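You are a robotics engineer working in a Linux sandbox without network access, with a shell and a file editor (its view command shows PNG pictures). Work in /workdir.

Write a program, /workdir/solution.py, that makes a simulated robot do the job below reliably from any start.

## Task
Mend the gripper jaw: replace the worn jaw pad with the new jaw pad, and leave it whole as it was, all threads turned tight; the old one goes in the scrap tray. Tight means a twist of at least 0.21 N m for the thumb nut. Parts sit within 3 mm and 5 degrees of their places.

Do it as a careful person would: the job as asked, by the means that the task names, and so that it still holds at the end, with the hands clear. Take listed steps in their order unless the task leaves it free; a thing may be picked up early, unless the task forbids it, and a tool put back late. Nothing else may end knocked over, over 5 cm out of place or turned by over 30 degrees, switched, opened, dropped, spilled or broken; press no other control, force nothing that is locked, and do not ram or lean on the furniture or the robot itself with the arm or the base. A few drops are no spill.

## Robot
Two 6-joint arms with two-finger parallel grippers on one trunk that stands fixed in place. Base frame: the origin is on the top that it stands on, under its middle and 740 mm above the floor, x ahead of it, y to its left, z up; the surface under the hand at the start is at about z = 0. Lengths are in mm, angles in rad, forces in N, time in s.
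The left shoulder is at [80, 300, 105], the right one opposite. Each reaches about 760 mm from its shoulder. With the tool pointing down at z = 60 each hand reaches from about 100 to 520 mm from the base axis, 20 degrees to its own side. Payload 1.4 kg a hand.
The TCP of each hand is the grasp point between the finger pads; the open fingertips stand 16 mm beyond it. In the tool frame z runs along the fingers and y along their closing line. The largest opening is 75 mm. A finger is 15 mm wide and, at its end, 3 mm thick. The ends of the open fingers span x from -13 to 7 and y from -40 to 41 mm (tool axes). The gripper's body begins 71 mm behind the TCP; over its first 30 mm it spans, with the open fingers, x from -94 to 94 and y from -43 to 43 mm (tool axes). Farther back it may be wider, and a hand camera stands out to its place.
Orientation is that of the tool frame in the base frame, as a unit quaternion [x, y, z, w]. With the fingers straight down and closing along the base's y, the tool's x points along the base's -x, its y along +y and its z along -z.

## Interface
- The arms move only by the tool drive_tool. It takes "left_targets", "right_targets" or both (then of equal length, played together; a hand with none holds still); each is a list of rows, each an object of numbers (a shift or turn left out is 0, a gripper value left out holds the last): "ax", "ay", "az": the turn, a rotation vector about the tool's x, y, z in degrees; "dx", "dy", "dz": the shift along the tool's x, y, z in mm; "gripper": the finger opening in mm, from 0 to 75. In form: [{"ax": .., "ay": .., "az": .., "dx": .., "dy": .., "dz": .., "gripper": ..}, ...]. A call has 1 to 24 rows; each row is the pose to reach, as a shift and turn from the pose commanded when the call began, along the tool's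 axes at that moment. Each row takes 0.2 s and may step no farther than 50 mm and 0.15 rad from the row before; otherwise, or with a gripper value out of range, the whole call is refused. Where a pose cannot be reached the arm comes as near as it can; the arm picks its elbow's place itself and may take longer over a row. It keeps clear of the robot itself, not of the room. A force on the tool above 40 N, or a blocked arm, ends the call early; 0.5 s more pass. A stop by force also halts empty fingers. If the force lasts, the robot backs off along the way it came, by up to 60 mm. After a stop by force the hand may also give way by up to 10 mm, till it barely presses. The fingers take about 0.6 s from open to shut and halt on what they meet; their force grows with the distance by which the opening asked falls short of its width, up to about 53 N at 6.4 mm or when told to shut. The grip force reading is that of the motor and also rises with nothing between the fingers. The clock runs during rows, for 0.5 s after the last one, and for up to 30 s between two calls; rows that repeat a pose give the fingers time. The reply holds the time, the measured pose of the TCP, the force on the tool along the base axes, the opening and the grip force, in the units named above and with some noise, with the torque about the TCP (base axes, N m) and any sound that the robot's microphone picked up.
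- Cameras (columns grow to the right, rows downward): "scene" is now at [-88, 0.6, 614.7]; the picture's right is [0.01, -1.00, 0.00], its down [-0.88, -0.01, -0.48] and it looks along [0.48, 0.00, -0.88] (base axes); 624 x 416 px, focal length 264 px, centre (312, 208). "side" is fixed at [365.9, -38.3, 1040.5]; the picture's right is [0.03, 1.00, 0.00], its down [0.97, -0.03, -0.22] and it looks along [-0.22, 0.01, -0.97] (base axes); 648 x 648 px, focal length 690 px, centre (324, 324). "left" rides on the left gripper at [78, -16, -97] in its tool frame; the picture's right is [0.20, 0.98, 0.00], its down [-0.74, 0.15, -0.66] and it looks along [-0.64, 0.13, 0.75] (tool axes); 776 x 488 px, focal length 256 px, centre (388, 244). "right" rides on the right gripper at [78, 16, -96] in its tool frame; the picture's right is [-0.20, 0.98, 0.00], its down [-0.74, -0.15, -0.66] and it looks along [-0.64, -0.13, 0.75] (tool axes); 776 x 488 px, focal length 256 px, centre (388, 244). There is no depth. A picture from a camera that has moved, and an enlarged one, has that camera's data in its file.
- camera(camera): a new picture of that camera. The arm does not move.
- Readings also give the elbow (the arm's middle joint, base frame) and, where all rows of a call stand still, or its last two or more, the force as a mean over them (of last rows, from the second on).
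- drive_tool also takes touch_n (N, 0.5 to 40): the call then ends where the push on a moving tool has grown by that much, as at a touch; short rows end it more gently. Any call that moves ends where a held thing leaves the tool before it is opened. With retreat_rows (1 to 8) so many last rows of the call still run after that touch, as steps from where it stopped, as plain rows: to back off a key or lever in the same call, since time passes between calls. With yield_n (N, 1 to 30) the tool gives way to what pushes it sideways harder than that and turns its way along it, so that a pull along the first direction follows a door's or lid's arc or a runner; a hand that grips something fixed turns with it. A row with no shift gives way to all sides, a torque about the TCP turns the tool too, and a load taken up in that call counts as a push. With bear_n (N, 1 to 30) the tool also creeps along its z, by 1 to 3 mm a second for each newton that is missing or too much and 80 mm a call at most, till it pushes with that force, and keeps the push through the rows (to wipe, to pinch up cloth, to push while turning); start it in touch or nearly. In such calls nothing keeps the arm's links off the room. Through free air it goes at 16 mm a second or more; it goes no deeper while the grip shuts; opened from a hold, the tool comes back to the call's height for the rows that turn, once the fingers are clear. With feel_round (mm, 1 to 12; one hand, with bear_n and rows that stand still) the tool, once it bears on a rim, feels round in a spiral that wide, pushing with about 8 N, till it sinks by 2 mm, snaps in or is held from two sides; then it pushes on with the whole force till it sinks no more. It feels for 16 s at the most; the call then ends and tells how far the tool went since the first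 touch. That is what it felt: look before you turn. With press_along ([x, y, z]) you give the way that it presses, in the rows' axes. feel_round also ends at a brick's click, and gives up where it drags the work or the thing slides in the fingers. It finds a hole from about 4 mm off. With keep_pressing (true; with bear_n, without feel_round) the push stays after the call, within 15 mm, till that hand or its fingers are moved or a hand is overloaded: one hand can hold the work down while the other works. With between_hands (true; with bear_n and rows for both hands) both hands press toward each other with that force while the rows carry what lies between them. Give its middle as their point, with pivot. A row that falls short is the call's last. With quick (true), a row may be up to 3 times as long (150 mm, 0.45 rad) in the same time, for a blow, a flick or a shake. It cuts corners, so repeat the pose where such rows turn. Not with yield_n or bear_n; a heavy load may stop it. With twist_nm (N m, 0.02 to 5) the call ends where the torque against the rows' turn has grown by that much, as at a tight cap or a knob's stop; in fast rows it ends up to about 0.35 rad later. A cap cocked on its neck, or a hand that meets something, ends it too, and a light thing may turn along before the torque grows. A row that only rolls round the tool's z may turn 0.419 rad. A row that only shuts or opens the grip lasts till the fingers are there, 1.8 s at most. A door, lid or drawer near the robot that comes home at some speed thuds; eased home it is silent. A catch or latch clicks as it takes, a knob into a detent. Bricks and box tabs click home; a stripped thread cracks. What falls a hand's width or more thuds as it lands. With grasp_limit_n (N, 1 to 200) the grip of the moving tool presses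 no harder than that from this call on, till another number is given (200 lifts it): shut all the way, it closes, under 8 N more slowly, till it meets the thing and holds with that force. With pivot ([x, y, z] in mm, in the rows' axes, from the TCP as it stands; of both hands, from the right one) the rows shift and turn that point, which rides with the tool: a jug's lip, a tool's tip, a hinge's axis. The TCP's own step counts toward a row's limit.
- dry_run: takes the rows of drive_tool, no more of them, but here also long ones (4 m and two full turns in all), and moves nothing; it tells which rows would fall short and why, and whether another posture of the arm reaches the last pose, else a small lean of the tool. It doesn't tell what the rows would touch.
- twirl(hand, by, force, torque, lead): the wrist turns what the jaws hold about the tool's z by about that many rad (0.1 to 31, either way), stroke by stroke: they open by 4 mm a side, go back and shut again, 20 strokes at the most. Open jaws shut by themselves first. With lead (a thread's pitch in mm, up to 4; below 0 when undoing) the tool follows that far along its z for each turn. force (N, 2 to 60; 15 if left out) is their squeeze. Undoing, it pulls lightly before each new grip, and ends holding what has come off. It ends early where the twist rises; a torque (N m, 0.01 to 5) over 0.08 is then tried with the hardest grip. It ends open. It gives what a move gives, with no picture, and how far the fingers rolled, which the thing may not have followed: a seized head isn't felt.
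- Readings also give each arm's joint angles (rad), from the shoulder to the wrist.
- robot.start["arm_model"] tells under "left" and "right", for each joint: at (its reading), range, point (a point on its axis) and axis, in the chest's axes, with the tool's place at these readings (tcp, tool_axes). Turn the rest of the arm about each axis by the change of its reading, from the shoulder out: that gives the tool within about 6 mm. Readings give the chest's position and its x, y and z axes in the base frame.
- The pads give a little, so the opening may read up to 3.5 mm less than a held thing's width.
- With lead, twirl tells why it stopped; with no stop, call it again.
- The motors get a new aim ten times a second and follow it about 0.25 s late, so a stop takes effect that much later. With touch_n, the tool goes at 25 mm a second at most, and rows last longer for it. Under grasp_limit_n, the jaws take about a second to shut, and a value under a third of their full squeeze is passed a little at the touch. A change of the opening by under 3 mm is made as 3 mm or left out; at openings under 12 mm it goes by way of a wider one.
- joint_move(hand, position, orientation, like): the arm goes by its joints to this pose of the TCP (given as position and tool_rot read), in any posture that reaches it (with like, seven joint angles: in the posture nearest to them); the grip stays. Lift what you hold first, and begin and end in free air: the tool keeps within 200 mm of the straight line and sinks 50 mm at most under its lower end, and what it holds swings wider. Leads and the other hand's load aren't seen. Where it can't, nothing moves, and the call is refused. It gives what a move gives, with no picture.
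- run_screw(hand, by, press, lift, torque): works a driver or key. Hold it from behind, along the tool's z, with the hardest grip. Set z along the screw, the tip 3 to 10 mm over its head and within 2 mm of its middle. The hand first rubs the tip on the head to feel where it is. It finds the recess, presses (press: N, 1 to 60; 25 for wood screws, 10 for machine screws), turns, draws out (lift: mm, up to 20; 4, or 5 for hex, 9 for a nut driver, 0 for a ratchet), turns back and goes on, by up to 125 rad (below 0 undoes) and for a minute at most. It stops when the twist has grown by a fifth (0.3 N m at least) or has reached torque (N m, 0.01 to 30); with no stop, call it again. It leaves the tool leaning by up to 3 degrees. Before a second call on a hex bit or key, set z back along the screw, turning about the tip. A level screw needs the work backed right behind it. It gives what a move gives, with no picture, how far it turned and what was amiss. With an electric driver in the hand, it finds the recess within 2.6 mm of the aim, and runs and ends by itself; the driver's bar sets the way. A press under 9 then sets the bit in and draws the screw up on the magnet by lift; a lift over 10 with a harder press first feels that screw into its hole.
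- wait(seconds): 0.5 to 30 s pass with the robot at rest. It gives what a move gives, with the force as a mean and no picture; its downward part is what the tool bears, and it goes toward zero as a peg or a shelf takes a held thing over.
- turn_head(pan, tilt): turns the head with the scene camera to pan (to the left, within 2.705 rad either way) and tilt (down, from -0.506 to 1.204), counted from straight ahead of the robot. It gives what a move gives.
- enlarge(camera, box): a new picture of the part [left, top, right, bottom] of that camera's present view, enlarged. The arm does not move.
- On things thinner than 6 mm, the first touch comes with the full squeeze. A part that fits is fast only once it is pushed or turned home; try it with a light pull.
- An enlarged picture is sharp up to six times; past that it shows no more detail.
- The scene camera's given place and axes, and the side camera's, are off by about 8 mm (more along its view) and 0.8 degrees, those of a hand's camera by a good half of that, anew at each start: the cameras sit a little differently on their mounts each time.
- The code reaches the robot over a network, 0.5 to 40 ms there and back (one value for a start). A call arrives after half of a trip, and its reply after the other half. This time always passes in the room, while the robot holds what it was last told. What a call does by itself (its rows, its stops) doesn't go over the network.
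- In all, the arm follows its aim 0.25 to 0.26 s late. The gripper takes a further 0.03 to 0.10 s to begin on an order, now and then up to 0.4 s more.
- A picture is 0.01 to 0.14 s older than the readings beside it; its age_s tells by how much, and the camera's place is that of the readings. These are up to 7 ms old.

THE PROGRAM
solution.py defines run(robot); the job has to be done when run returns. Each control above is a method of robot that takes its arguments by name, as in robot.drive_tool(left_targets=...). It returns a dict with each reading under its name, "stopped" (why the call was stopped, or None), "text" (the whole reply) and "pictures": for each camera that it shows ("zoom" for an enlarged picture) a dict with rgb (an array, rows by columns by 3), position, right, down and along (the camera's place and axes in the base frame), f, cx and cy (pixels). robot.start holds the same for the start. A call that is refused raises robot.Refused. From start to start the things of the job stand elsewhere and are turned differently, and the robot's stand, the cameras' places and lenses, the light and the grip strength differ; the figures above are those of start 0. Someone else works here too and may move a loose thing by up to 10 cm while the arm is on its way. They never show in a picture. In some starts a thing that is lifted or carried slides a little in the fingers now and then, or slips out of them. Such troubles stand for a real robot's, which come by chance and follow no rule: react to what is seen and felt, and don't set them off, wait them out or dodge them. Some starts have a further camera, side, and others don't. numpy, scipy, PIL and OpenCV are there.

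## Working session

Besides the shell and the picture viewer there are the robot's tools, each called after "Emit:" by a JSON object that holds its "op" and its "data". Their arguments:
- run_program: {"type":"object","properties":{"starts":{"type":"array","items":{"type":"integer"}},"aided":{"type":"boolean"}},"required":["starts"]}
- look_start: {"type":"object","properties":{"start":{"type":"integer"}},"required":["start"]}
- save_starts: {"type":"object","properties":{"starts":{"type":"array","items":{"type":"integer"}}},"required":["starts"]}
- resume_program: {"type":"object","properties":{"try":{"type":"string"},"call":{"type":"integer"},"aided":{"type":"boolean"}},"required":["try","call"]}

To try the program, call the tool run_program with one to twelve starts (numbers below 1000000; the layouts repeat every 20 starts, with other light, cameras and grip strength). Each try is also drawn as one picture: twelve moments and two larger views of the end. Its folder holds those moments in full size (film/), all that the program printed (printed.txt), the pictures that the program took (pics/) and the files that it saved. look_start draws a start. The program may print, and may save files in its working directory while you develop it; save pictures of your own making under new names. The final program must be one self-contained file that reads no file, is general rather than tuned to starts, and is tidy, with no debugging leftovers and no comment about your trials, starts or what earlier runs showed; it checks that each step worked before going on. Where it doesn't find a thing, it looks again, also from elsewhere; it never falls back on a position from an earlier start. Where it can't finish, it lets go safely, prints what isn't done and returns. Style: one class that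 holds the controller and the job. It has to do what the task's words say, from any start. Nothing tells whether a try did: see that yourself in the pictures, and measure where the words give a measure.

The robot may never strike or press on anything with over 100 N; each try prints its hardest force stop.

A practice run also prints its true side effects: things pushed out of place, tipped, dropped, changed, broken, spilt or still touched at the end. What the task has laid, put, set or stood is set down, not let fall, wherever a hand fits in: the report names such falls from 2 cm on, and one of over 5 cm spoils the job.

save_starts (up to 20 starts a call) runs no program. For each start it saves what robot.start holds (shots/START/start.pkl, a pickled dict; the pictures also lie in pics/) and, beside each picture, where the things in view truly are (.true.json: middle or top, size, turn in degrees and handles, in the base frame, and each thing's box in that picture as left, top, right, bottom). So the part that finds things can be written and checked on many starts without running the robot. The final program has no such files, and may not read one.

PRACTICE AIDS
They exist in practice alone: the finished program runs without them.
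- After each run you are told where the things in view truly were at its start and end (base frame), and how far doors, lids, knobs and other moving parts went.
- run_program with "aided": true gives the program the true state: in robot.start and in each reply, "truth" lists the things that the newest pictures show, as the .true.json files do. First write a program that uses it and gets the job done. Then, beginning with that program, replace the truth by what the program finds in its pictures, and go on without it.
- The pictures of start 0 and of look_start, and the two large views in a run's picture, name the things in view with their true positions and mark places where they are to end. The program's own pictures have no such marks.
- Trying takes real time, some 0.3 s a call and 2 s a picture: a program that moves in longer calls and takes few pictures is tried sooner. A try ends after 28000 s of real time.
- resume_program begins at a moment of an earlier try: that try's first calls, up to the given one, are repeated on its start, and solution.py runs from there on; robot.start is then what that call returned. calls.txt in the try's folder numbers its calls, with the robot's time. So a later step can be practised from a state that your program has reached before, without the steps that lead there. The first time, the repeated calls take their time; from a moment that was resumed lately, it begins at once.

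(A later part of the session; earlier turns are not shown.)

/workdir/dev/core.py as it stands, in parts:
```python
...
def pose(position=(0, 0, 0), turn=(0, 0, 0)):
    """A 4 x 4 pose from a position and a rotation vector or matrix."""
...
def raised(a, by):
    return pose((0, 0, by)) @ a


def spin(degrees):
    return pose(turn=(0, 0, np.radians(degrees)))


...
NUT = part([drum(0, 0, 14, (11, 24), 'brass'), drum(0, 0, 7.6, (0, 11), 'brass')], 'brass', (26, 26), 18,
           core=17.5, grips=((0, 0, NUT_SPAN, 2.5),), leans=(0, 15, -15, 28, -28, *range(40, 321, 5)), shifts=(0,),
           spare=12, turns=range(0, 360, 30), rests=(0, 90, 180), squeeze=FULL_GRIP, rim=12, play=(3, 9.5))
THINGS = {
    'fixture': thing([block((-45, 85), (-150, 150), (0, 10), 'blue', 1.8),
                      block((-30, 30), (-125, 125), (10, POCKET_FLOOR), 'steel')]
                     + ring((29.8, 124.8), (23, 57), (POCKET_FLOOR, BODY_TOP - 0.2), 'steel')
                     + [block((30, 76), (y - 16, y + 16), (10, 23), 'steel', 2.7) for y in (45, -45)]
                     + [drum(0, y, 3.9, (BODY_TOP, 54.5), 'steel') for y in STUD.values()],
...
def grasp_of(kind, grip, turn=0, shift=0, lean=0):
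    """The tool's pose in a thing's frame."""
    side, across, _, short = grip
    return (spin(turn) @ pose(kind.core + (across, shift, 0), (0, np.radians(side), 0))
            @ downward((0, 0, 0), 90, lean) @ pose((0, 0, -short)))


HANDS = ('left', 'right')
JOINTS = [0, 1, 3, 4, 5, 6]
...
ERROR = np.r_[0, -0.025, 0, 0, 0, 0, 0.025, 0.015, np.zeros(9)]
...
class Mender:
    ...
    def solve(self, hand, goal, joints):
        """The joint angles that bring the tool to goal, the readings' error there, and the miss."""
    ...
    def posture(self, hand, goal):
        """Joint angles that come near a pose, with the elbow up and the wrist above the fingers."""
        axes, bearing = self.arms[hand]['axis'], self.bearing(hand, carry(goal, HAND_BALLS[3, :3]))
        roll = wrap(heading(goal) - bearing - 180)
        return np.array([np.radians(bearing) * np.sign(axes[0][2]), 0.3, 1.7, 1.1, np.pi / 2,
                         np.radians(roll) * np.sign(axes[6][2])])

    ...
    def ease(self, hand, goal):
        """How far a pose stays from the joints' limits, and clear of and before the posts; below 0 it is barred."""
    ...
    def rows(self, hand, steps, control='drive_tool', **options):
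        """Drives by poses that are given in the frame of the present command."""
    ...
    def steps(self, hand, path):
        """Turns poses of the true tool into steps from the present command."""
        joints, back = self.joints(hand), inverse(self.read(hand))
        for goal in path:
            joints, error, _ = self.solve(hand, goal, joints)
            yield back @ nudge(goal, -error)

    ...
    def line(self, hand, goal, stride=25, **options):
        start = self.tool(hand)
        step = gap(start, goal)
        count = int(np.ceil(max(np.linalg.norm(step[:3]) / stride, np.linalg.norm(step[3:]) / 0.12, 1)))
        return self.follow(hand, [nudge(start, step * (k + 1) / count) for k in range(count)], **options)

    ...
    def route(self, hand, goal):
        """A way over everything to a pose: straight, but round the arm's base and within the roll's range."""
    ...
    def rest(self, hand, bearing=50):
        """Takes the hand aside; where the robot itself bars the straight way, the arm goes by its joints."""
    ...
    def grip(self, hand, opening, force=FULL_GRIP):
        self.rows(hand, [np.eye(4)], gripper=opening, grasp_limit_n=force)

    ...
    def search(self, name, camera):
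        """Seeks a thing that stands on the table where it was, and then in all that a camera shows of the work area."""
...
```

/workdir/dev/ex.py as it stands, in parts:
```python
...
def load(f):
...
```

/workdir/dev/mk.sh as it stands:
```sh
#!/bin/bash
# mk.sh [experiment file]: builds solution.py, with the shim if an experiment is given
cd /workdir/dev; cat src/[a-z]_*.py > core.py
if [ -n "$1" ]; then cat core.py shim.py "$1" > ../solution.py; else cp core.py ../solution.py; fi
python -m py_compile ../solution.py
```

```bash
cd /workdir/runs; awk '/#### move new pad home at call 394/,/#### mishap at call 428/' 034_start205/log.txt | cut -c1-330 | head -40; grep -n "leaflet" 034_start205/*.txt | head
```

```text
#### move new pad home at call 394
395 t596 grip<release<pick l x1 {'grasp_limit_n': 200, 'g': 46} at [197.67 464.38 116.15] yaw -130 sl 0 F [-0.1, 0.0, 0.2] M [0.02, 0.01, 0.01] w 45.5 
396 dry_run left hand would fall short: row 14, 15, 16, 18, 19, 20, 21 (row 14: the arm would meet the robot's body; short by 27.0 mm and 0.0 rad; no clear postur
397 dry_run left hand would fall short: row 15, 16, 18, 19, 20, 21 (row 15: the arm would meet the robot's body; short by 14.0 mm and 0.0 rad; no clear posture re
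398 dry_run left hand would fall short: row 13, 16, 17, 18, 19 (row 13: the arm would meet the robot's body; short by 12.0 mm and 0.0 rad; no clear posture reache
399 dry_run left hand would fall short: row 13, 14, 17, 18 (row 13: the arm would meet the robot's body; short by 6.0 mm and 0.0 rad; another posture of the arm r
400 dry_run left hand would fall short: row 13, 14, 16, 17, 18, 19 (row 13: the arm would meet the robot's body; short by 8.0 mm and 0.0 rad; no clear posture rea
401 dry_run left hand would fall short: row 13, 14, 17, 18 (row 13: the arm would meet the robot's body; short by 5.0 mm and 0.0 rad; another posture of the arm r
402 dry_run left hand would fall short: row 13, 14, 16, 17, 18 (row 13: the arm would meet the robot's body; short by 10.0 mm and 0.0 rad; another posture of the 
403 dry_run left hand would fall short: row 13, 14, 16, 17, 18, 19 (row 13: the arm would meet the robot's body; short by 9.0 mm and 0.0 rad; no clear posture rea
404 dry_run left hand would fall short: row 13, 14, 17, 18 (row 13: the arm would meet the robot's body; short by 8.0 mm and 0.0 rad; another posture of the arm r
405 dry_run left hand would fall short: row 15, 16, 17, 18, 19, 20, 21, 22 (row 15: the arm would meet the robot's body; short by 12.0 mm and 0.0 rad; no clear po
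406 dry_run left hand would fall short: row 13, 14, 17, 18 (row 13: the arm would meet the robot's body; short by 8.0 mm and 0.0 rad; another posture of the arm r
407 dry_run left hand would fall short: row 14, 15, 16, 17, 18, 19, 20, 21 (row 14: the arm would meet the robot's body; short by 25.0 mm and 0.0 rad; no clear po
408 dry_run left hand would fall short: row 14, 15, 16, 18, 19, 20, 21 (row 14: the arm would meet the robot's body; short by 6.0 mm and 0.0 rad; no clear posture
409 dry_run left hand would fall short: row 13, 16, 17, 18, 19 (row 13: the arm would meet the robot's body; short by 5.0 mm and 0.0 rad; no clear posture reaches
410 dry_run left hand would fall short: row 13, 14, 16, 17, 18, 19 (row 13: the arm would meet the robot's body; short by 4.0 mm and 0.0 rad; no clear posture rea
411 dry_run left hand would fall short: row 13, 14, 16, 17, 18, 19 (row 13: the arm would meet the robot's body; short by 4.0 mm and 0.0 rad; no clear posture rea
412 dry_run left hand would fall short: row 14, 17, 18 (row 14: the arm would meet the robot's body; short by 7.0 mm and 0.0 rad; another posture of the arm reach
413 dry_run left hand would fall short: row 13, 14, 16, 17, 18, 19 (row 13: the arm would meet the robot's body; short by 4.0 mm and 0.0 rad; no clear posture rea
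414 dry_run left hand would fall short: row 13, 14, 16, 17, 18, 19 (row 13: the arm would meet the robot's body; short by 6.0 mm and 0.0 rad; no clear posture rea
415 dry_run left hand would fall short: row 13, 14, 16, 17, 18, 19 (row 13: the arm would meet the robot's body; short by 3.0 mm and 0.0 rad; no clear posture rea
416 dry_run left hand would fall short: row 15, 16, 17, 18, 19, 20, 21, 22 (row 15: the arm would meet the robot's body; short by 11.0 mm and 0.0 rad; no clear po
417 dry_run left hand would fall short: row 13, 16, 17, 18, 19 (row 13: the arm would meet the robot's body; short by 4.0 mm and 0.0 rad; no clear posture reaches
418 dry_run left hand would fall short: row 14, 15, 16, 17, 18, 19, 20, 21 (row 14: the arm would meet the robot's body; short by 25.0 mm and 0.0 rad; no clear po
419 dry_run left hand would fall short: row 14, 15, 16, 17, 18, 19, 20, 21 (row 14: the arm would meet the robot's body; short by 12.0 mm and 0.0 rad; no clear po
420 dry_run left hand would fall short: row 16, 17, 18, 19 (row 16: the arm would meet the robot's body; short by 19.0 mm and 0.0 rad; no clear posture reaches th
421 dry_run left hand would fall short: row 16, 17, 18, 19 (row 16: the arm would meet the robot's body; short by 21.0 mm and 0.0 rad; no clear posture reaches th
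422 dry_run left hand would fall short: row 16, 17, 18, 19 (row 16: the arm would meet the robot's body; short by 22.0 mm and 0.0 rad; no clear posture reaches th
423 dry_run left hand would fall short: row 16, 17, 18, 19 (row 16: the arm would meet the robot's body; short by 17.0 mm and 0.0 rad; no clear posture reaches th
424 dry_run left hand would fall short: row 16, 17, 18, 19 (row 16: the arm would meet the robot's body; short by 19.0 mm and 0.0 rad; no clear posture reaches th
425 dry_run left hand would fall short: row 16, 17, 18, 19 (row 16: the arm would meet the robot's body; short by 23.0 mm and 0.0 rad; no clear posture reaches th
426 dry_run left hand would fall short: row 16, 17, 18, 19 (row 16: the arm would meet the robot's body; short by 18.0 mm and 0.0 rad; no clear posture reaches th
427 dry_run left hand would fall short: row 15, 16, 17, 18, 19, 20, 21, 22 (row 15: the arm would meet the robot's body; short by 10.0 mm and 0.0 rad; no clear po
428 dry_run left hand would fall short: row 16, 17, 18, 19 (row 16: the arm would meet the robot's body; short by 14.0 mm and 0.0 rad; no clear posture reaches th
!!!! mishap new pad the new pad is out of reach
#### mishap at call 428
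034_start205/log.txt:1182:END [{'name': 'new jaw pad', 'centre': [72.0, 165.0, 13.0], 'size': [112.0, 44.0, 26.0], 'yaw': -160.0, 'tilt': 0, 'foot_top_z': [0.0, 26.0]}, {'name': 'clamp frame', 'centre': [288.0, 424.0, 5.0], 'size': [220.0, 52.0, 10.0], 'yaw': 30.0, 'tilt': 0, 'foot_top_z': [0.0, 10.0]}, {'name': 'thumb nut', 'centre': [250.0, 303.0, 12.0], 'size': [28.0, 28.0, 24.0], 'yaw': -54.0, 'tilt': 0, 'foot_top_z': [0.0, 24.0]}, {'name': 'thumb nut', 'centre': [160.0, -118.0, 12.0], 'size': [28.0, 28.0, 24.0], 'yaw': -44.0, 'tilt': 0, 'foot_top_z': [0.0, 24.0]}, {'name': 'worn jaw pad', 'centre': [262.0, -219.0, 17.0], 'size': [112.0, 44.0, 26.0], 'yaw': -90.0, 'tilt': 0, 'foot_top_z': [4.0, 30.0]}, {'name': 'jaw scrap', 'top': [260.0, -220.0, 4.0], 'size': [164.0, 104.0], 'yaw': -90.0}, {'name': 'scrap tray', 'centre': [260.0, -220.0, 18.0], 'size': [170.0, 110.0, 35.0], 'yaw': -90.0, 'tilt': 0, 'foot_top_z': [0.0, 35.0]}, {'name': 'folding rule', 'centre': [620.0, -410.0, 17.0], 'size': [235.0, 17.0, 34.0], 'yaw': -97.0, 'tilt': 0, 'foot_top_z': [0.0, 34.0]}, {'name': 'leaflet', 'centre': [488.0, 137.0, 133.0], 'size': [420.0, 193.0, 265.0], 'yaw': -83.0, 'tilt': 0, 'foot_top_z': [0.0, 265.0]}, {'name': 'marker pen', 'centre': [620.0, 540.0, 9.0], 'size': [135.0, 20.0, 18.0], 'yaw': -75.0, 'tilt': 0, 'foot_top_z': [0.0, 18.0]}]
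```

```bash
cd /workdir/runs; ls | grep -E "start(5|25|45)$"; for d in $(ls | grep -E "start(5|25|45)$" | tail -3); do echo $d; grep -E '>>>> grasp|!!!!' $d/log.txt $d/printed.txt 2>/dev/null| cut -c1-200 | head; done; cat ../dev/src_old4/d_control.py | sed -n '/def ease/,/def rows/p'; grep -n HAND_BALLS ../dev/src_old4/c_things.py
```

```text
010_start5
011_start5
018_start5
021_start5
022_start5
023_start25
023_start45
023_start5
024_start5
025_start5
026_start5
028_start5
029_start5
026_start5
028_start5
029_start5
029_start5/log.txt:!!!! mishap left nut TEST DROP at row 0 of 20
029_start5/log.txt:>>>> grasp frame left margin 10 span 52 at [-0.  0. 19.] slant 0 tool slant 0 z [ 0.  0. -1.] ease 0.36
029_start5/log.txt:!!!! mishap frame TEST DROP at row 4 of 6
029_start5/log.txt:>>>> grasp worn pad right margin 10 span 29 at [ 0.   -2.   24.33] slant 10 tool slant 10 z [-0.    0.17 -0.98] ease 0.36
029_start5/log.txt:!!!! mishap worn pad TEST DROP at row 3 of 12
029_start5/log.txt:>>>> grasp worn pad left margin 10 span 29 at [-0.    4.46 21.39] slant 28 tool slant 44 z [-0.02 -0.69 -0.72] ease 0.36
029_start5/log.txt:!!!! mishap worn pad the worn pad was stopped on its way down
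029_start5/log.txt:!!!! mishap worn pad the way with the worn pad was cut short
029_start5/log.txt:!!!! mishap worn pad the way with the worn pad was cut short
029_start5/log.txt:!!!! mishap worn pad the worn pad did not come down on its place
    def ease(self, hand, goal):
        """How far a pose stays from the joints' limits and from the robot's posts; below 0 it is barred."""
        joints = self.posture(hand, goal)
        if abs(joints[5]) > 2.35:
            return -1.0
        joints, _, miss = self.solve(hand, goal, joints)
        low, high = np.array(self.arms[hand]['range'])[JOINTS].T
        balls = carry(goal, HAND_BALLS[:, :3])[:, :2]
        posts = [np.linalg.norm(balls - post, axis=1) - HAND_BALLS[:, 3] - radius
                 for post, radius in (((0, 0), 35), (self.base(hand), 45))]
        return -1.0 if miss > 1 else min((joints - low).min(), (high - joints).min(), np.min(posts) / 150)

    def rows(self, hand, steps, control='drive_tool', **options):
102:HAND_BALLS = np.array([[0, 0, 0, 42], [75, 0, -100, 45], [-44, 0, -85, 62], [-44, 0, -170, 50]])
```

```bash
cd /workdir/dev; python - <<'E'
import json,glob
for k in range(20):
    t=json.load(open(glob.glob(f'/workdir/shots/{k}/pics/*scene.true.json')[0])); t=t['things'] if isinstance(t,dict) else t
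    T={x['name']:x for x in t}
    print(k, 'fix',T['clamp frame']['centre'][:2],'pad',T['new jaw pad']['centre'][:2],T['new jaw pad']['yaw'],'tray',T['scrap tray']['centre'][:2],'leaf',T.get('leaflet',{}).get('centre'),T.get('leaflet',{}).get('yaw'))
E
grep -h "dry_run" ../runs/0[23]*/log.txt | grep -v "fall short" | cut -d' ' -f2- | sort | uniq -c | sort -rn | head -5; grep -h "dry_run" ../runs/0[23]*/log.txt | grep -o "(row [0-9]*: [^;]*" | sed 's/row [0-9]*//' | sort | uniq -c | sort -rn | head; python - <<'E'
import pickle
s=pickle.load(open('/workdir/shots/5/start.pkl','rb'))
import pprint; pprint.pprint(s['arm_model']['left'],width=200)
E
```

```text
0 fix [250.0, -30.0] pad [252.0, 298.0] -57.0 tray [260.0, -320.0] leaf [455.0, 8.0, 133.0] -86.0
1 fix [300.0, 20.0] pad [254.0, 235.0] -159.0 tray [310.0, -270.0] leaf [547.0, 66.0, 133.0] -94.0
2 fix [250.0, -30.0] pad [259.0, 240.0] 96.0 tray [260.0, -320.0] leaf [571.0, -144.0, 133.0] -84.0
3 fix [250.0, -30.0] pad [318.0, 277.0] -13.0 tray [260.0, -320.0] leaf [572.0, -55.0, 133.0] -84.0
4 fix [300.0, 20.0] pad [265.0, 325.0] 172.0 tray [310.0, -270.0] leaf [536.0, -52.0, 133.0] -82.0
5 fix [250.0, 70.0] pad [72.0, 165.0] -160.0 tray [260.0, -220.0] leaf [468.0, 127.0, 133.0] -77.0
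6 fix [300.0, -80.0] pad [192.0, 176.0] -81.0 tray [310.0, -370.0] leaf [620.0, -35.0, 133.0] -85.0
7 fix [200.0, 70.0] pad [212.0, 393.0] -170.0 tray [210.0, -220.0] leaf [505.0, 121.0, 133.0] -82.0
8 fix [250.0, -80.0] pad [234.0, 214.0] -3.0 tray [260.0, -370.0] leaf [565.0, -57.0, 133.0] -79.0
9 fix [300.0, 120.0] pad [189.0, 351.0] 102.0 tray [310.0, -170.0] leaf [588.0, 84.0, 133.0] -105.0
10 fix [250.0, -30.0] pad [270.0, 237.0] 124.0 tray [260.0, -320.0] leaf [504.0, 96.0, 133.0] -86.0
11 fix [200.0, -80.0] pad [168.0, 210.0] 59.0 tray [210.0, -370.0] leaf [496.0, -71.0, 133.0] -109.0
12 fix [300.0, 20.0] pad [194.0, 197.0] -89.0 tray [310.0, -270.0] leaf [583.0, 2.0, 133.0] -105.0
13 fix [300.0, -80.0] pad [135.0, 64.0] 10.0 tray [310.0, -370.0] leaf [580.0, -153.0, 133.0] -97.0
14 fix [300.0, 20.0] pad [201.0, 337.0] -56.0 tray [310.0, -270.0] leaf [543.0, -81.0, 133.0] -94.0
15 fix [250.0, 70.0] pad [263.0, 395.0] 54.0 tray [260.0, -220.0] leaf [540.0, 177.0, 133.0] -73.0
16 fix [300.0, -80.0] pad [271.0, 207.0] -23.0 tray [310.0, -370.0] leaf [549.0, 40.0, 133.0] -100.0
17 fix [300.0, 20.0] pad [229.0, 283.0] -53.0 tray [310.0, -270.0] leaf [511.0, 10.0, 133.0] -94.0
18 fix [250.0, -30.0] pad [276.0, 300.0] -38.0 tray [260.0, -320.0] leaf [579.0, 46.0, 133.0] -91.0
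19 fix [250.0, -30.0] pad [248.0, 248.0] 133.0 tray [260.0, -320.0] leaf [457.0, -24.0, 133.0] -93.0
    509 dry_run every row is in reach
    700 (: the arm would meet the robot's body
    206 (: joint 6 at its end (1 is at the shoulder)
     21 (: joint 4 at its end (1 is at the shoulder)
      8 (: the arm would meet the other arm
      1 (: the arm would meet the 
      1 (: the arm can't take that pose from this posture
      1 (: joint 4, 6 at its end (1 is at the shoulder)
{'at': [0.0082, 0.07889, 0.0, 1.76907, 1.29346, 1.56347, 0.00768],
 'axis': [[0.0, 0.0, -1.0], [0.0082, 1.0, 0.0], [0.0, 0.0, 0.0], [0.0082, 1.0, 0.0], [0.0082, 1.0, 0.0], [1.0, -0.0082, 0.0002], [-0.0002, 0.0073, 1.0]],
 'point': [[60.0, 300.0, -40.9], [80.0, 299.8, 0.0], [80.0, 299.8, 0.0], [100.8, 299.6, 263.2], [352.9, 297.6, 253.9], [392.4, 297.3, 179.9], [352.9, 297.3, 144.6]],
 'range': [[-2.58309, 3.01942], [-1.53589, 2.05949], [0.0, 0.0], [0.03491, 3.05433], [-1.53589, 1.53589], [0.03491, 3.10669], [-2.05949, 2.05949]],
 'slides': [False, False, False, False, False, False, False],
 'tcp': [308.9, 296.4, 13.6],
 'tool_axes': [[-1.0, 0.0004, -0.0002], [0.0004, 1.0, -0.0073], [0.0002, -0.0073, -1.0]]}
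```

```bash
cd /workdir/runs; grep -E "#### move new pad" -A14 030_start101/log.txt | cut -c1-250 | head -5; for d in 023_start25 023_start45 023_start5 024_start5 025_start5 026_start5 028_start5; do echo $d; ls $d | head -8 | tr '\n' ' '; grep -h -E "new.pad" $d/printed.txt $d/log.txt 2>/dev/null | grep -v "fit\|END" | cut -c1-200 | head -4; done
```

```text
023_start25
calls.txt film film.png fit_0005_0_left.pkl fit_0008_0_right.pkl fit_0011_0_fixture.pkl fit_0011_1_fixture.pkl fit_0013_0_fixture.pkl Trying again: something is in the way to the new pad.
#### before_new_pad_table at call 37
!!!! mishap new pad something is in the way to the new pad
023_start45
calls.txt film film.png fit_0005_0_left.pkl fit_0008_0_right.pkl fit_0011_0_fixture.pkl fit_0011_1_fixture.pkl fit_0013_0_fixture.pkl Trying again: something is in the way to the new pad.
#### before_new_pad_table at call 37
!!!! mishap new pad something is in the way to the new pad
023_start5
calls.txt film film.png fit_0005_0_left.pkl fit_0008_0_right.pkl fit_0011_0_fixture.pkl fit_0011_1_fixture.pkl fit_0013_0_fixture.pkl Trying again: the way with the new pad was cut short.
#### before_new_pad_table at call 37
!!!! mishap new pad the way with the new pad was cut short
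024_start5
calls.txt film film.png log.txt pics printed.txt solution.py 025_start5
calls.txt film film.png log.txt pics printed.txt solution.py state_mishap64.pkl RuntimeError: something is in the way to the new pad
!!!! mishap new pad something is in the way to the new pad
026_start5
calls.txt film film.png fit_0005_0_left.pkl fit_0008_0_right.pkl fit_0039_0_tray.pkl fit_0039_1_tray.pkl fit_0041_0_new_pad.pkl 028_start5
calls.txt film film.png log.txt pics printed.txt solution.py grep: 030_start101/log.txt: No such file or directory
```

```bash
cd /workdir/runs; grep -v "fit " 026_start5/printed.txt 026_start5/log.txt 2>/dev/null | cut -d: -f2- | cut -c1-260 | tail -45; tail -30 028_start5/log.txt | cut -c1-300
```

```text
1 t1 line<survey<run l x2  at [268.11 295.94 115.11] yaw 180 sl 1 F [2.9, 0.1, 1.7] M [0.02, 0.03, -0.03] w 75.1 
2 t3 line<survey<run r x6  at [ 269.37 -297.82  115.  ] yaw 180 sl 3 F [4.9, 0.4, 1.3] M [-0.04, -0.04, -0.01] w 75.1 
3 t5 cruise<rest<calibrate l x7  at [199.42 465.12 114.24] yaw -130 sl 0 F [4.9, 2.4, 2.0] M [-0.02, 0.15, 0.03] w 75.1 
6 t7 cruise<rest<calibrate r x7  at [ 197.43 -463.53  116.67] yaw 130 sl 0 F [2.3, -0.8, -1.9] M [-0.08, -0.02, -0.04] w 75.1 
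9 t9 survey<run<<module> l x0 {'pan': 0, 'tilt': 1.1} at [198.92 464.82 114.06] yaw -130 sl 0 F [0.9, 0.0, 0.1] M [-0.01, 0.01, 0.0] w 75.1 
14 t15 cruise<anchor<anchor l x24 {'g': 44} at [253.7  173.84  98.14] yaw -120 sl 0 F [1.6, -0.4, 0.0] M [-0.03, 0.01, -0.06] w 44.0 
15 t16 cruise<anchor<anchor l x1 {'g': 44} at [244.36 166.9   97.56] yaw -119 sl 0 F [-1.1, 1.4, -2.1] M [-0.09, -0.08, -0.09] w 44.0 
18 t22 cruise<anchor<anchor l x24 {'g': 44} at [243.69 168.23  98.76] yaw 63 sl 0 F [1.8, -2.7, 0.8] M [0.04, -0.02, 0.05] w 44.0 
19 t23 cruise<anchor<anchor l x2 {'g': 44} at [245.36 166.02  98.37] yaw 47 sl 0 F [-0.6, 2.3, -1.3] M [-0.13, -0.04, -0.05] w 44.0 
23 t29 cruise<rest<anchor l x24  at [206.53 460.58 114.95] yaw -137 sl 0 F [0.0, 0.0, 0.9] M [0.0, 0.02, -0.01] w 44.0 
24 t30 cruise<rest<anchor l x1  at [197.89 465.26 114.42] yaw -130 sl 0 F [0.8, -0.3, 1.1] M [0.02, 0.0, -0.06] w 44.0 
25 t35 cruise<anchor<anchor r x24 {'g': 44} at [ 261.25 -187.49   96.08] yaw -95 sl 0 F [3.4, 0.9, 1.3] M [-0.04, 0.1, 0.01] w 44.0 
26 t38 cruise<anchor<anchor r x12 {'g': 44} at [243.59 -14.5   98.76] yaw -26 sl 0 F [-2.6, -6.3, -3.4] M [0.06, 0.0, -0.06] w 44.0 
29 t44 cruise<anchor<anchor r x24 {'g': 44} at [242.42 -12.85  96.05] yaw 156 sl 1 F [0.0, 0.4, -0.2] M [-0.03, 0.01, 0.03] w 44.0 
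30 t45 cruise<anchor<anchor r x2 {'g': 44} at [245.42 -11.81  98.27] yaw 140 sl 0 F [0.0, 0.3, 0.0] M [-0.03, -0.01, 0.06] w 44.0 
34 t51 cruise<rest<anchor r x24  at [ 247.19 -431.08  112.93] yaw 132 sl 1 F [1.8, -1.0, 2.0] M [-0.01, 0.07, -0.06] w 44.0 
35 t52 cruise<rest<anchor r x4  at [ 199.44 -465.6   114.96] yaw 130 sl 0 F [0.8, 1.6, -0.9] M [0.05, 0.01, -0.03] w 44.0 
>>>> anchor [244.7   76.75] [244.07  69.92] TRUE [([250.0, 70.0, 38.0], -90.0, 0)] [7.04 2.13]
#### surveyed at call 41
[364.44 106.84] [{'name': 'leaflet', 'centre': [468.0, 127.0, 133.0], 'size': [420.0, 193.0, 265.0], 'yaw': -77.0, 'tilt': 0, 'foot_top_z': [0.0, 265.0]}]
1 t1 line<survey<mend l x2  at [268.31 296.04 115.21] yaw 180 sl 1 F [2.5, 0.1, 1.6] M [0.02, 0.03, -0.03] w 75.1 
2 t3 line<survey<mend r x6  at [ 269.86 -297.22  114.97] yaw -180 sl 2 F [3.4, -0.1, 1.8] M [-0.04, 0.06, 0.03] w 75.1 
Traceback (most recent call last):
  File "solution.py", line 1651, in run
    try: s.work()
         ~~~~~~^^
  File "solution.py", line 1534, in work
    self.mend()
    ~~~~~~~~~^^
  File "solution.py", line 1498, in mend
    self.survey()
    ~~~~~~~~~~~^^
  File "solution.py", line 1067, in survey
    self.calibrate(hand)
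    ~~~~~~~~~~~~~~^^^^^^
  File "solution.py", line 865, in calibrate
    self.rest(hand, bearing)
    ~~~~~~~~~^^^^^^^^^^^^^^^
  File "solution.py", line 781, in rest
    self.cruise(hand, downward(point, bearing + 180))
    ~~~~~~~~~~~^^^^^^^^^^^^^^^^^^^^^^^^^^^^^^^^^^^^^^
  File "solution.py", line 757, in cruise
    return self.follow(hand, self.route(hand, goal), **options)
                             ~~~~~~~~~~^^^^^^^^^^^^
  File "solution.py", line 753, in route
    return [self.tipped(hand, at) for at in path + [goal] * (abs(goal[2, 3] - height) > 2)]
                                                   ~~~~~~~^~~~~~~~~~~~~~~~~~~~~~~~~~~~~~~~
TypeError: can't multiply sequence by non-int of type 'numpy.bool'
```

View /workdir/runs/034_start205/film.png

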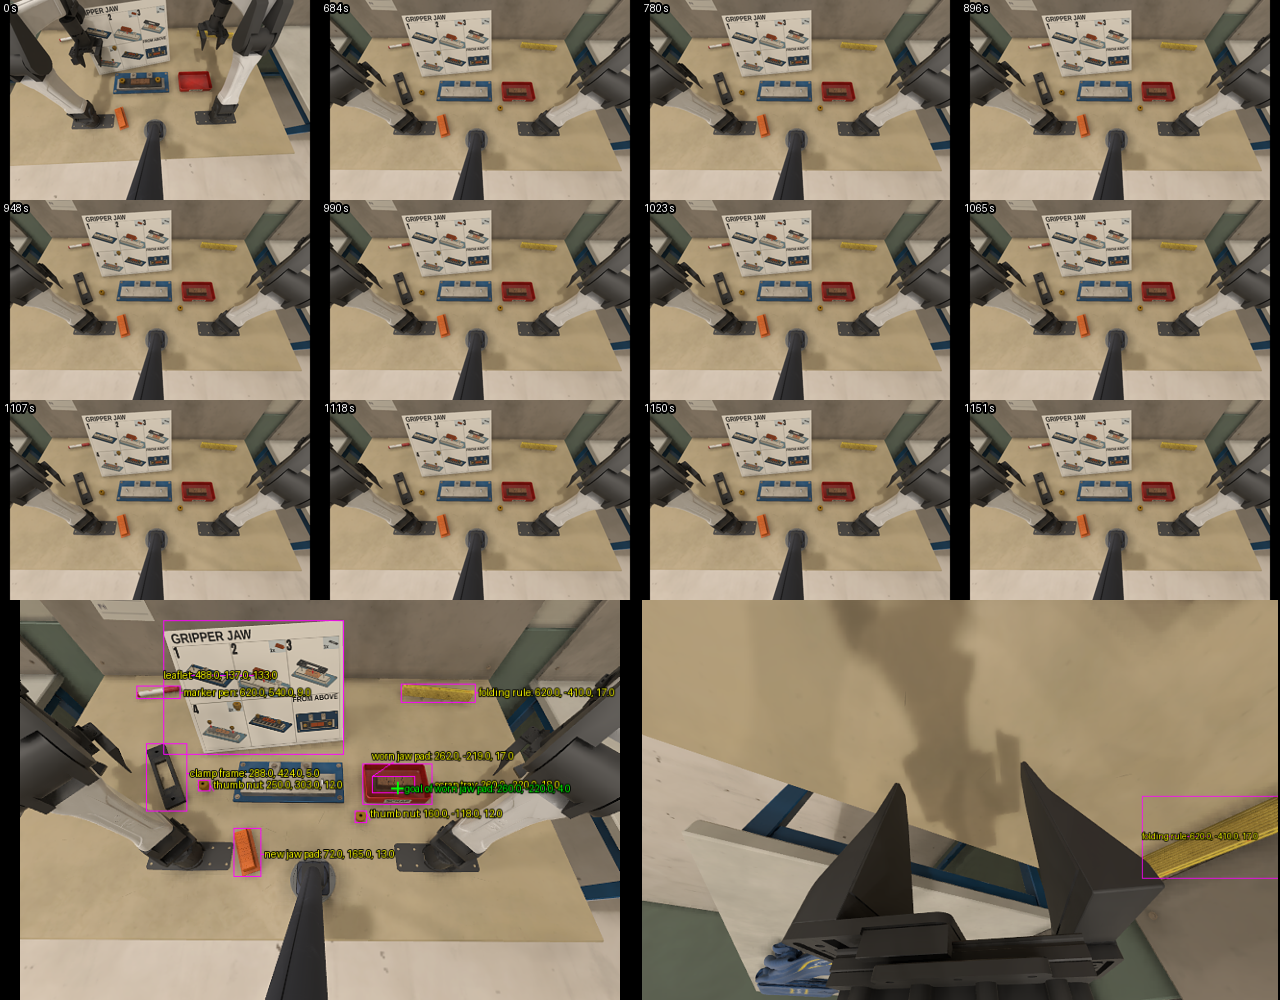

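```bash
cd /workdir/dev; cat > x19.py <<'E'
def run(robot):
    import re
    K = int(os.getcwd().split('start')[-1]); s = Mender(robot)
    s.error = {h: np.zeros(len(ERROR)) for h in HANDS}
    for hand in HANDS:
        tool = s.tool(hand); s.line(hand, pose((270, tool[1, 3], 115), tool[:3, :3]))
    for hand in HANDS: s.rest(hand); s.grip(hand, 46)
    P = {5: (60, 165, -70), 25: (72, 165, -70), 45: (80, 125, -12), 65: (70, -205, 0)}[K]
    at = pose((P[0], P[1], 0)) @ spin(P[2]); kind = THINGS['new pad']; out = []; t0 = time.time()
    if K == 65:
        kind = NUT; opts = product(HANDS[1:], range(0, 360, 30), (0,), range(-50, 51, 10), (0, 15, -15, 30, -30))
    else:
        opts = product(HANDS, (0, 180), (0, 39, -39), range(-50, 51, 10), (0, 12, -12, 24, -24))
    for hand, turn, shift, lean, side in opts:
        g = at @ grasp_of(kind, (side, 0, 0, kind.grips[0][3]), turn, shift, lean)
        j0 = s.posture(hand, g); j, _, miss = s.solve(hand, g, j0)
        low, high = np.array(s.arms[hand]['range'])[JOINTS].T
        lim = min(*(j - low), *(high - j))
        if miss > 1 or lim < -0.05: continue
        path = s.route(hand, raised(g, 45)); path = path[::1 + len(path) // 9] + [raised(g, 45)]; n = len(path)
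        path += [raised(g, 20), g] + [pose((x * m, y * m, 0)) @ g for m in (8, 16) for x, y in ((1, 0), (0, 1), (-1, 0), (0, -1))]
        try: text = s.rows(hand, s.steps(hand, path), 'dry_run')['text']
        except RuntimeError as e: text = str(e)
        out.append(dict(hand=hand, turn=turn, shift=shift, lean=lean, side=side, g=g, j=j, lim=lim, n=n, text=text, ease=s.ease(hand, g)))
        if len(out) % 50 == 0: pickle.dump(out, open('probe.pkl', 'wb'))
    pickle.dump(out, open('probe.pkl', 'wb')); print(len(out), time.time() - t0)
E
./mk.sh x19.py
```

```text
(no output)
```

Emit:
{"op": "run_program", "data": {"starts": [5,25,45,65], "aided": true}}

```text
start 5: the program ran to its end; ended at 147 s after 455 calls; force stops 0; side effects: none; picture: runs/035_start5/film.png
truly, at the start (base frame, mm): new jaw pad middle [72.0, 165.0, 13.0], turned -160.0 degrees; clamp frame middle [250.0, 70.0, 38.0], turned -90.0 degrees; thumb nut middle [250.0, 160.0, 55.0], turned -90.0 degrees; thumb nut middle [250.0, -20.0, 55.0], turned -90.0 degrees; worn jaw pad middle [250.0, 70.0, 42.0], turned -90.0 degrees; jaw scrap top [260.0, -220.0, 4.0], turned -90.0 degrees; scrap tray middle [260.0, -220.0, 18.0], turned -90.0 degrees; leaflet middle [468.0, 127.0, 133.0], turned -77.0 degrees; folding rule middle [620.0, -410.0, 17.0], turned -97.0 degrees; marker pen middle [620.0, 540.0, 9.0], turned -75.0 degrees
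truly, at the end (base frame, mm): new jaw pad middle [72.0, 165.0, 13.0], turned -160.0 degrees; clamp frame middle [250.0, 70.0, 38.0], turned -90.0 degrees; thumb nut middle [250.0, 160.0, 55.0], turned -90.0 degrees; thumb nut middle [250.0, -20.0, 55.0], turned -90.0 degrees; worn jaw pad middle [250.0, 70.0, 42.0], turned -90.0 degrees; jaw scrap top [260.0, -220.0, 4.0], turned -90.0 degrees; scrap tray middle [260.0, -220.0, 18.0], turned -90.0 degrees; leaflet middle [468.0, 127.0, 133.0], turned -77.0 degrees; folding rule middle [620.0, -410.0, 17.0], turned -97.0 degrees; marker pen middle [620.0, 540.0, 9.0], turned -75.0 degrees
449 427.9221661090851

start 25: the program ran to its end; ended at 134 s after 458 calls; force stops 0; side effects: none; picture: runs/035_start25/film.png
truly, at the start (base frame, mm): new jaw pad middle [72.0, 165.0, 13.0], turned -160.0 degrees; clamp frame middle [250.0, 70.0, 38.0], turned -90.0 degrees; thumb nut middle [250.0, 160.0, 55.0], turned -90.0 degrees; thumb nut middle [250.0, -20.0, 55.0], turned -90.0 degrees; worn jaw pad middle [250.0, 70.0, 42.0], turned -90.0 degrees; jaw scrap top [260.0, -220.0, 4.0], turned -90.0 degrees; scrap tray middle [260.0, -220.0, 18.0], turned -90.0 degrees; leaflet middle [468.0, 127.0, 133.0], turned -77.0 degrees; folding rule middle [620.0, -410.0, 17.0], turned -97.0 degrees; marker pen middle [620.0, 540.0, 9.0], turned -75.0 degrees
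truly, at the end (base frame, mm): new jaw pad middle [72.0, 165.0, 13.0], turned -160.0 degrees; clamp frame middle [250.0, 70.0, 38.0], turned -90.0 degrees; thumb nut middle [250.0, 160.0, 55.0], turned -90.0 degrees; thumb nut middle [250.0, -20.0, 55.0], turned -90.0 degrees; worn jaw pad middle [250.0, 70.0, 42.0], turned -90.0 degrees; jaw scrap top [260.0, -220.0, 4.0], turned -90.0 degrees; scrap tray middle [260.0, -220.0, 18.0], turned -90.0 degrees; leaflet middle [468.0, 127.0, 133.0], turned -77.0 degrees; marker pen middle [620.0, 540.0, 9.0], turned -75.0 degrees; folding rule middle [620.0, -410.0, 17.0], turned -97.0 degrees
452 416.77123618125916

start 45: the program ran to its end; ended at 76 s after 283 calls; force stops 0; side effects: none; picture: runs/035_start45/film.png
truly, at the start (base frame, mm): new jaw pad middle [72.0, 165.0, 13.0], turned -160.0 degrees; clamp frame middle [250.0, 70.0, 38.0], turned -90.0 degrees; thumb nut middle [250.0, 160.0, 55.0], turned -90.0 degrees; thumb nut middle [250.0, -20.0, 55.0], turned -90.0 degrees; worn jaw pad middle [250.0, 70.0, 42.0], turned -90.0 degrees; jaw scrap top [260.0, -220.0, 4.0], turned -90.0 degrees; scrap tray middle [260.0, -220.0, 18.0], turned -90.0 degrees; leaflet middle [468.0, 127.0, 133.0], turned -77.0 degrees; folding rule middle [620.0, -410.0, 17.0], turned -97.0 degrees; marker pen middle [620.0, 540.0, 9.0], turned -75.0 degrees
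truly, at the end (base frame, mm): new jaw pad middle [72.0, 165.0, 13.0], turned -160.0 degrees; clamp frame middle [250.0, 70.0, 38.0], turned -90.0 degrees; thumb nut middle [250.0, 160.0, 55.0], turned -90.0 degrees; thumb nut middle [250.0, -20.0, 55.0], turned -90.0 degrees; worn jaw pad middle [250.0, 70.0, 42.0], turned -90.0 degrees; jaw scrap top [260.0, -220.0, 4.0], turned -90.0 degrees; scrap tray middle [260.0, -220.0, 18.0], turned -90.0 degrees; leaflet middle [468.0, 127.0, 133.0], turned -77.0 degrees; folding rule middle [620.0, -410.0, 17.0], turned -97.0 degrees; marker pen middle [620.0, 540.0, 9.0], turned -75.0 degrees
277 230.7898349761963

start 65: the program ran to its end; ended at 199 s after 481 calls; force stops 0; side effects: none; picture: runs/035_start65/film.png
truly, at the start (base frame, mm): new jaw pad middle [72.0, 165.0, 13.0], turned -160.0 degrees; clamp frame middle [250.0, 70.0, 38.0], turned -90.0 degrees; thumb nut middle [250.0, 160.0, 55.0], turned -90.0 degrees; thumb nut middle [250.0, -20.0, 55.0], turned -90.0 degrees; worn jaw pad middle [250.0, 70.0, 42.0], turned -90.0 degrees; jaw scrap top [260.0, -220.0, 4.0], turned -90.0 degrees; scrap tray middle [260.0, -220.0, 18.0], turned -90.0 degrees; leaflet middle [468.0, 127.0, 133.0], turned -77.0 degrees; folding rule middle [620.0, -410.0, 17.0], turned -97.0 degrees; marker pen middle [620.0, 540.0, 9.0], turned -75.0 degrees
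truly, at the end (base frame, mm): new jaw pad middle [72.0, 165.0, 13.0], turned -160.0 degrees; clamp frame middle [250.0, 70.0, 38.0], turned -90.0 degrees; thumb nut middle [250.0, 160.0, 55.0], turned -90.0 degrees; thumb nut middle [250.0, -20.0, 55.0], turned -90.0 degrees; worn jaw pad middle [250.0, 70.0, 42.0], turned -90.0 degrees; jaw scrap top [260.0, -220.0, 4.0], turned -90.0 degrees; scrap tray middle [260.0, -220.0, 18.0], turned -90.0 degrees; leaflet middle [468.0, 127.0, 133.0], turned -77.0 degrees; folding rule middle [620.0, -410.0, 17.0], turned -97.0 degrees; marker pen middle [620.0, 540.0, 9.0], turned -75.0 degrees
475 548.9571332931519
```

```bash
cd /workdir/dev; cp core.py ../solution.py; cat > pr.py <<'E'
import pickle,re,sys
import numpy as np
np.set_printoptions(precision=2, suppress=True, linewidth=170)
def bad(o):
    m=re.search(r'fall short: row ([\d, ]+)',o['text'])
    return [int(x) for x in m.group(1).replace(',',' ').split()] if m else []
if __name__=='__main__':
  for k in sys.argv[1:]:
    out=pickle.load(open(f'/workdir/runs/035_start{k}/probe.pkl','rb')); print('=====',k,len(out))
    for hand in ('left','right'):
      for turn in sorted({o['turn'] for o in out}):
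        for shift in (0,39,-39):
            L=[o for o in out if (o['hand'],o['turn'],o['shift'])==(hand,turn,shift)]
            if not L: continue
            rows=[]
            for side in (-30,-24,-15,-12,0,12,15,24,30):
                s=''
                for lean in range(-50,51,10):
                    o=[x for x in L if x['side']==side and x['lean']==lean]
                    if not o: s+=' '; continue
                    o=o[0]; b=bad(o); n=o['n']
                    if 'refused' in o['text']: c='R'
                    elif n+2 in b or n+1 in b: c='.'
                    elif any(x<=n for x in b): c='r'
                    elif any(x<=n+6 for x in b): c='0'
                    elif b: c='1'
                    else: c='2'
                    if c in '012' and o['ease']<0: c='abc'[int(c)]
                    s+=c
                if s.strip(): rows.append(f'{side:3d}[{s}]')
            if any(c in r[4:] for r in rows for c in 'abc012r'): print(hand[0],f'{turn:3d} {shift:3d}',' '.join(rows))
E
python pr.py 5 25 45 65; python - <<'E'
import pickle
out=pickle.load(open('/workdir/runs/035_start5/probe.pkl','rb'))
for o in out[::45]: print(o['hand'],o['turn'],o['shift'],o['lean'],o['side'],o['n'],o['text'][:420])
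E
```

```text
===== 5 449
l   0 -39 -24[...........] -12[....cba....]   0[.....cba...]  12[......bba..]  24[......ac10.]
l 180  39 -24[.....ab.   ] -12[......a    ]   0[.......    ]  12[......     ]  24[.....      ]
r   0 -39 -12[......     ]   0[.........  ]  12[........a  ]  24[........a  ]
===== 25 452
l   0  39 -24[........   ] -12[........   ]   0[.........  ]  12[.......... ]  24[.........r ]
l   0 -39 -24[.......... ] -12[....ba.....]   0[....caa....]  12[......ba...]  24[......bb00.]
l 180  39 -24[.....0ba.  ] -12[.......a   ]   0[.......    ]  12[......     ]  24[......     ]
l 180 -39 -24[.......0.. ] -12[.......... ]   0[.........  ]  12[.........  ]  24[.a......   ]
r   0  39 -24[..         ] -12[.....      ]   0[.......    ]  12[......a    ]  24[....aaa    ]
r 180  39 -24[ ...a......] -12[ ..........]   0[   ........]  12[       ....]
r 180 -39 -24[  11111aa..] -12[   r00.....]   0[     ......]  12[        ...]  24[          .]
===== 45 277
l   0   0 -24[...........] -12[.....a.....]   0[.....b.....]  12[....b21....]  24[...02220...]
l   0  39 -24[.......... ] -12[.......... ]   0[..ab.......]  12[.aac20.....]  24[.rb2211....]
l   0 -39 -24[ ..........] -12[ ......a...]   0[ ......b...]  12[ .....020..]  24[ ....0221..]
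r 180   0 -24[    .222b..] -12[     bcba..]   0[     ac....]  12[     .a....]  24[     ......]
r 180  39 -24[    2222c..] -12[    cccbb..]   0[    .ba....]  12[    .......]  24[     ......]
r 180 -39 -24[     ..01..] -12[     ...a..]   0[     ......]  12[      .....]  24[      .....]
===== 65 475
left 0 0 -50 0 9 left hand would fall short: row 7, 8, 9, 10, 11, 12, 13, 14, 15, 16, 17, 18, 19 (row 7: the arm would meet the robot's body; short by 33.0 mm and 0.332 rad; another posture of the arm reaches the last pose)
left 0 0 40 0 9 left hand would fall short: row 8, 9, 10, 11, 12, 13, 14, 15, 16, 17, 18, 19 (row 8: the arm would meet the robot's body; short by 11.0 mm and 0.087 rad; no clear posture reaches the last pose from here; it does with the tool turned by [0.192, 0.07, -0.175] rad about the base axes)
left 0 39 20 -24 9 left hand would fall short: row 8, 9, 10, 11, 12, 13, 14, 15, 16, 17, 18, 19 (row 8: the arm would meet the robot's body; short by 6.0 mm and 0.087 rad; no clear posture reaches the last pose from here)
left 0 -39 20 24 8 every row is in reach
left 180 0 0 24 10 left hand would fall short: row 10, 11, 12, 13, 14, 15, 16, 17, 18, 19, 20 (row 10: the arm would meet the robot's body; short by 31.0 mm and 0.017 rad; no clear posture reaches the last pose from here)
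left 180 -39 -50 -12 9 left hand would fall short: row 9, 10, 11, 12, 13, 14, 15, 16, 17, 18, 19 (row 9: the arm would meet the robot's body; short by 6.0 mm and 0.035 rad; another posture of the arm reaches the last pose)
right 0 0 -50 24 9 right hand would fall short: row 6, 7, 8, 9, 10, 11, 12, 13, 14, 15, 16, 17, 18, 19 (row 6: the arm would meet the robot's body; short by 38.0 mm and 0.279 rad; no clear posture reaches the last pose from here)
right 0 39 -20 24 10 right hand would fall short: row 7, 8, 9, 10, 11, 12, 13, 14, 15, 16, 17, 18, 19, 20 (row 7: the arm would meet the robot's body; short by 21.0 mm and 0.087 rad; another posture of the arm reaches the last pose)
right 180 0 -40 -24 8 right hand would fall short: row 8, 9, 10, 11, 12, 13, 14, 15, 16, 17, 18 (row 8: joint 4 at its end (1 is at the shoulder); short by 9.0 mm and 0.035 rad; another posture of the arm reaches the last pose)
right 180 39 10 -12 9 right hand would fall short: row 7, 8, 9, 10, 11, 12, 13, 14, 15, 16, 17, 18, 19 (row 7: the arm would meet the robot's body; short by 33.0 mm and 0.035 rad; another posture of the arm reaches the last pose)
```

```bash
cd /workdir/dev; cat > lf.py <<'E'
import pickle,glob,sys,re
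import core
sys.modules['solution']=core
class U(pickle.Unpickler):
    pass
d=sys.argv[1]; last=None
fs=glob.glob(d+'/fit_*.pkl')+glob.glob(d+'/state_*.pkl')
for f in sorted(fs,key=lambda f:int(re.search(r'_(\d+)[_.]',f.split('/')[-1]).group(1))):
    x=pickle.load(open(f,'rb')); tr=x['tr'] if isinstance(x,dict) else x[-1]
    if not tr: continue
    tr=tr['things'] if isinstance(tr,dict) else tr
    l=[(t['centre'],t['yaw']) for t in tr if t['name']==sys.argv[2]]
    if l and l!=last: print(f.split('/')[-1],l); last=l
E
python lf.py ../runs/034_start205 leaflet
```

```text
fit_0005_0_left.pkl [([468.0, 127.0, 133.0], -77.0)]
fit_0315_2_frame.pkl [([488.0, 137.0, 133.0], -83.0)]
```

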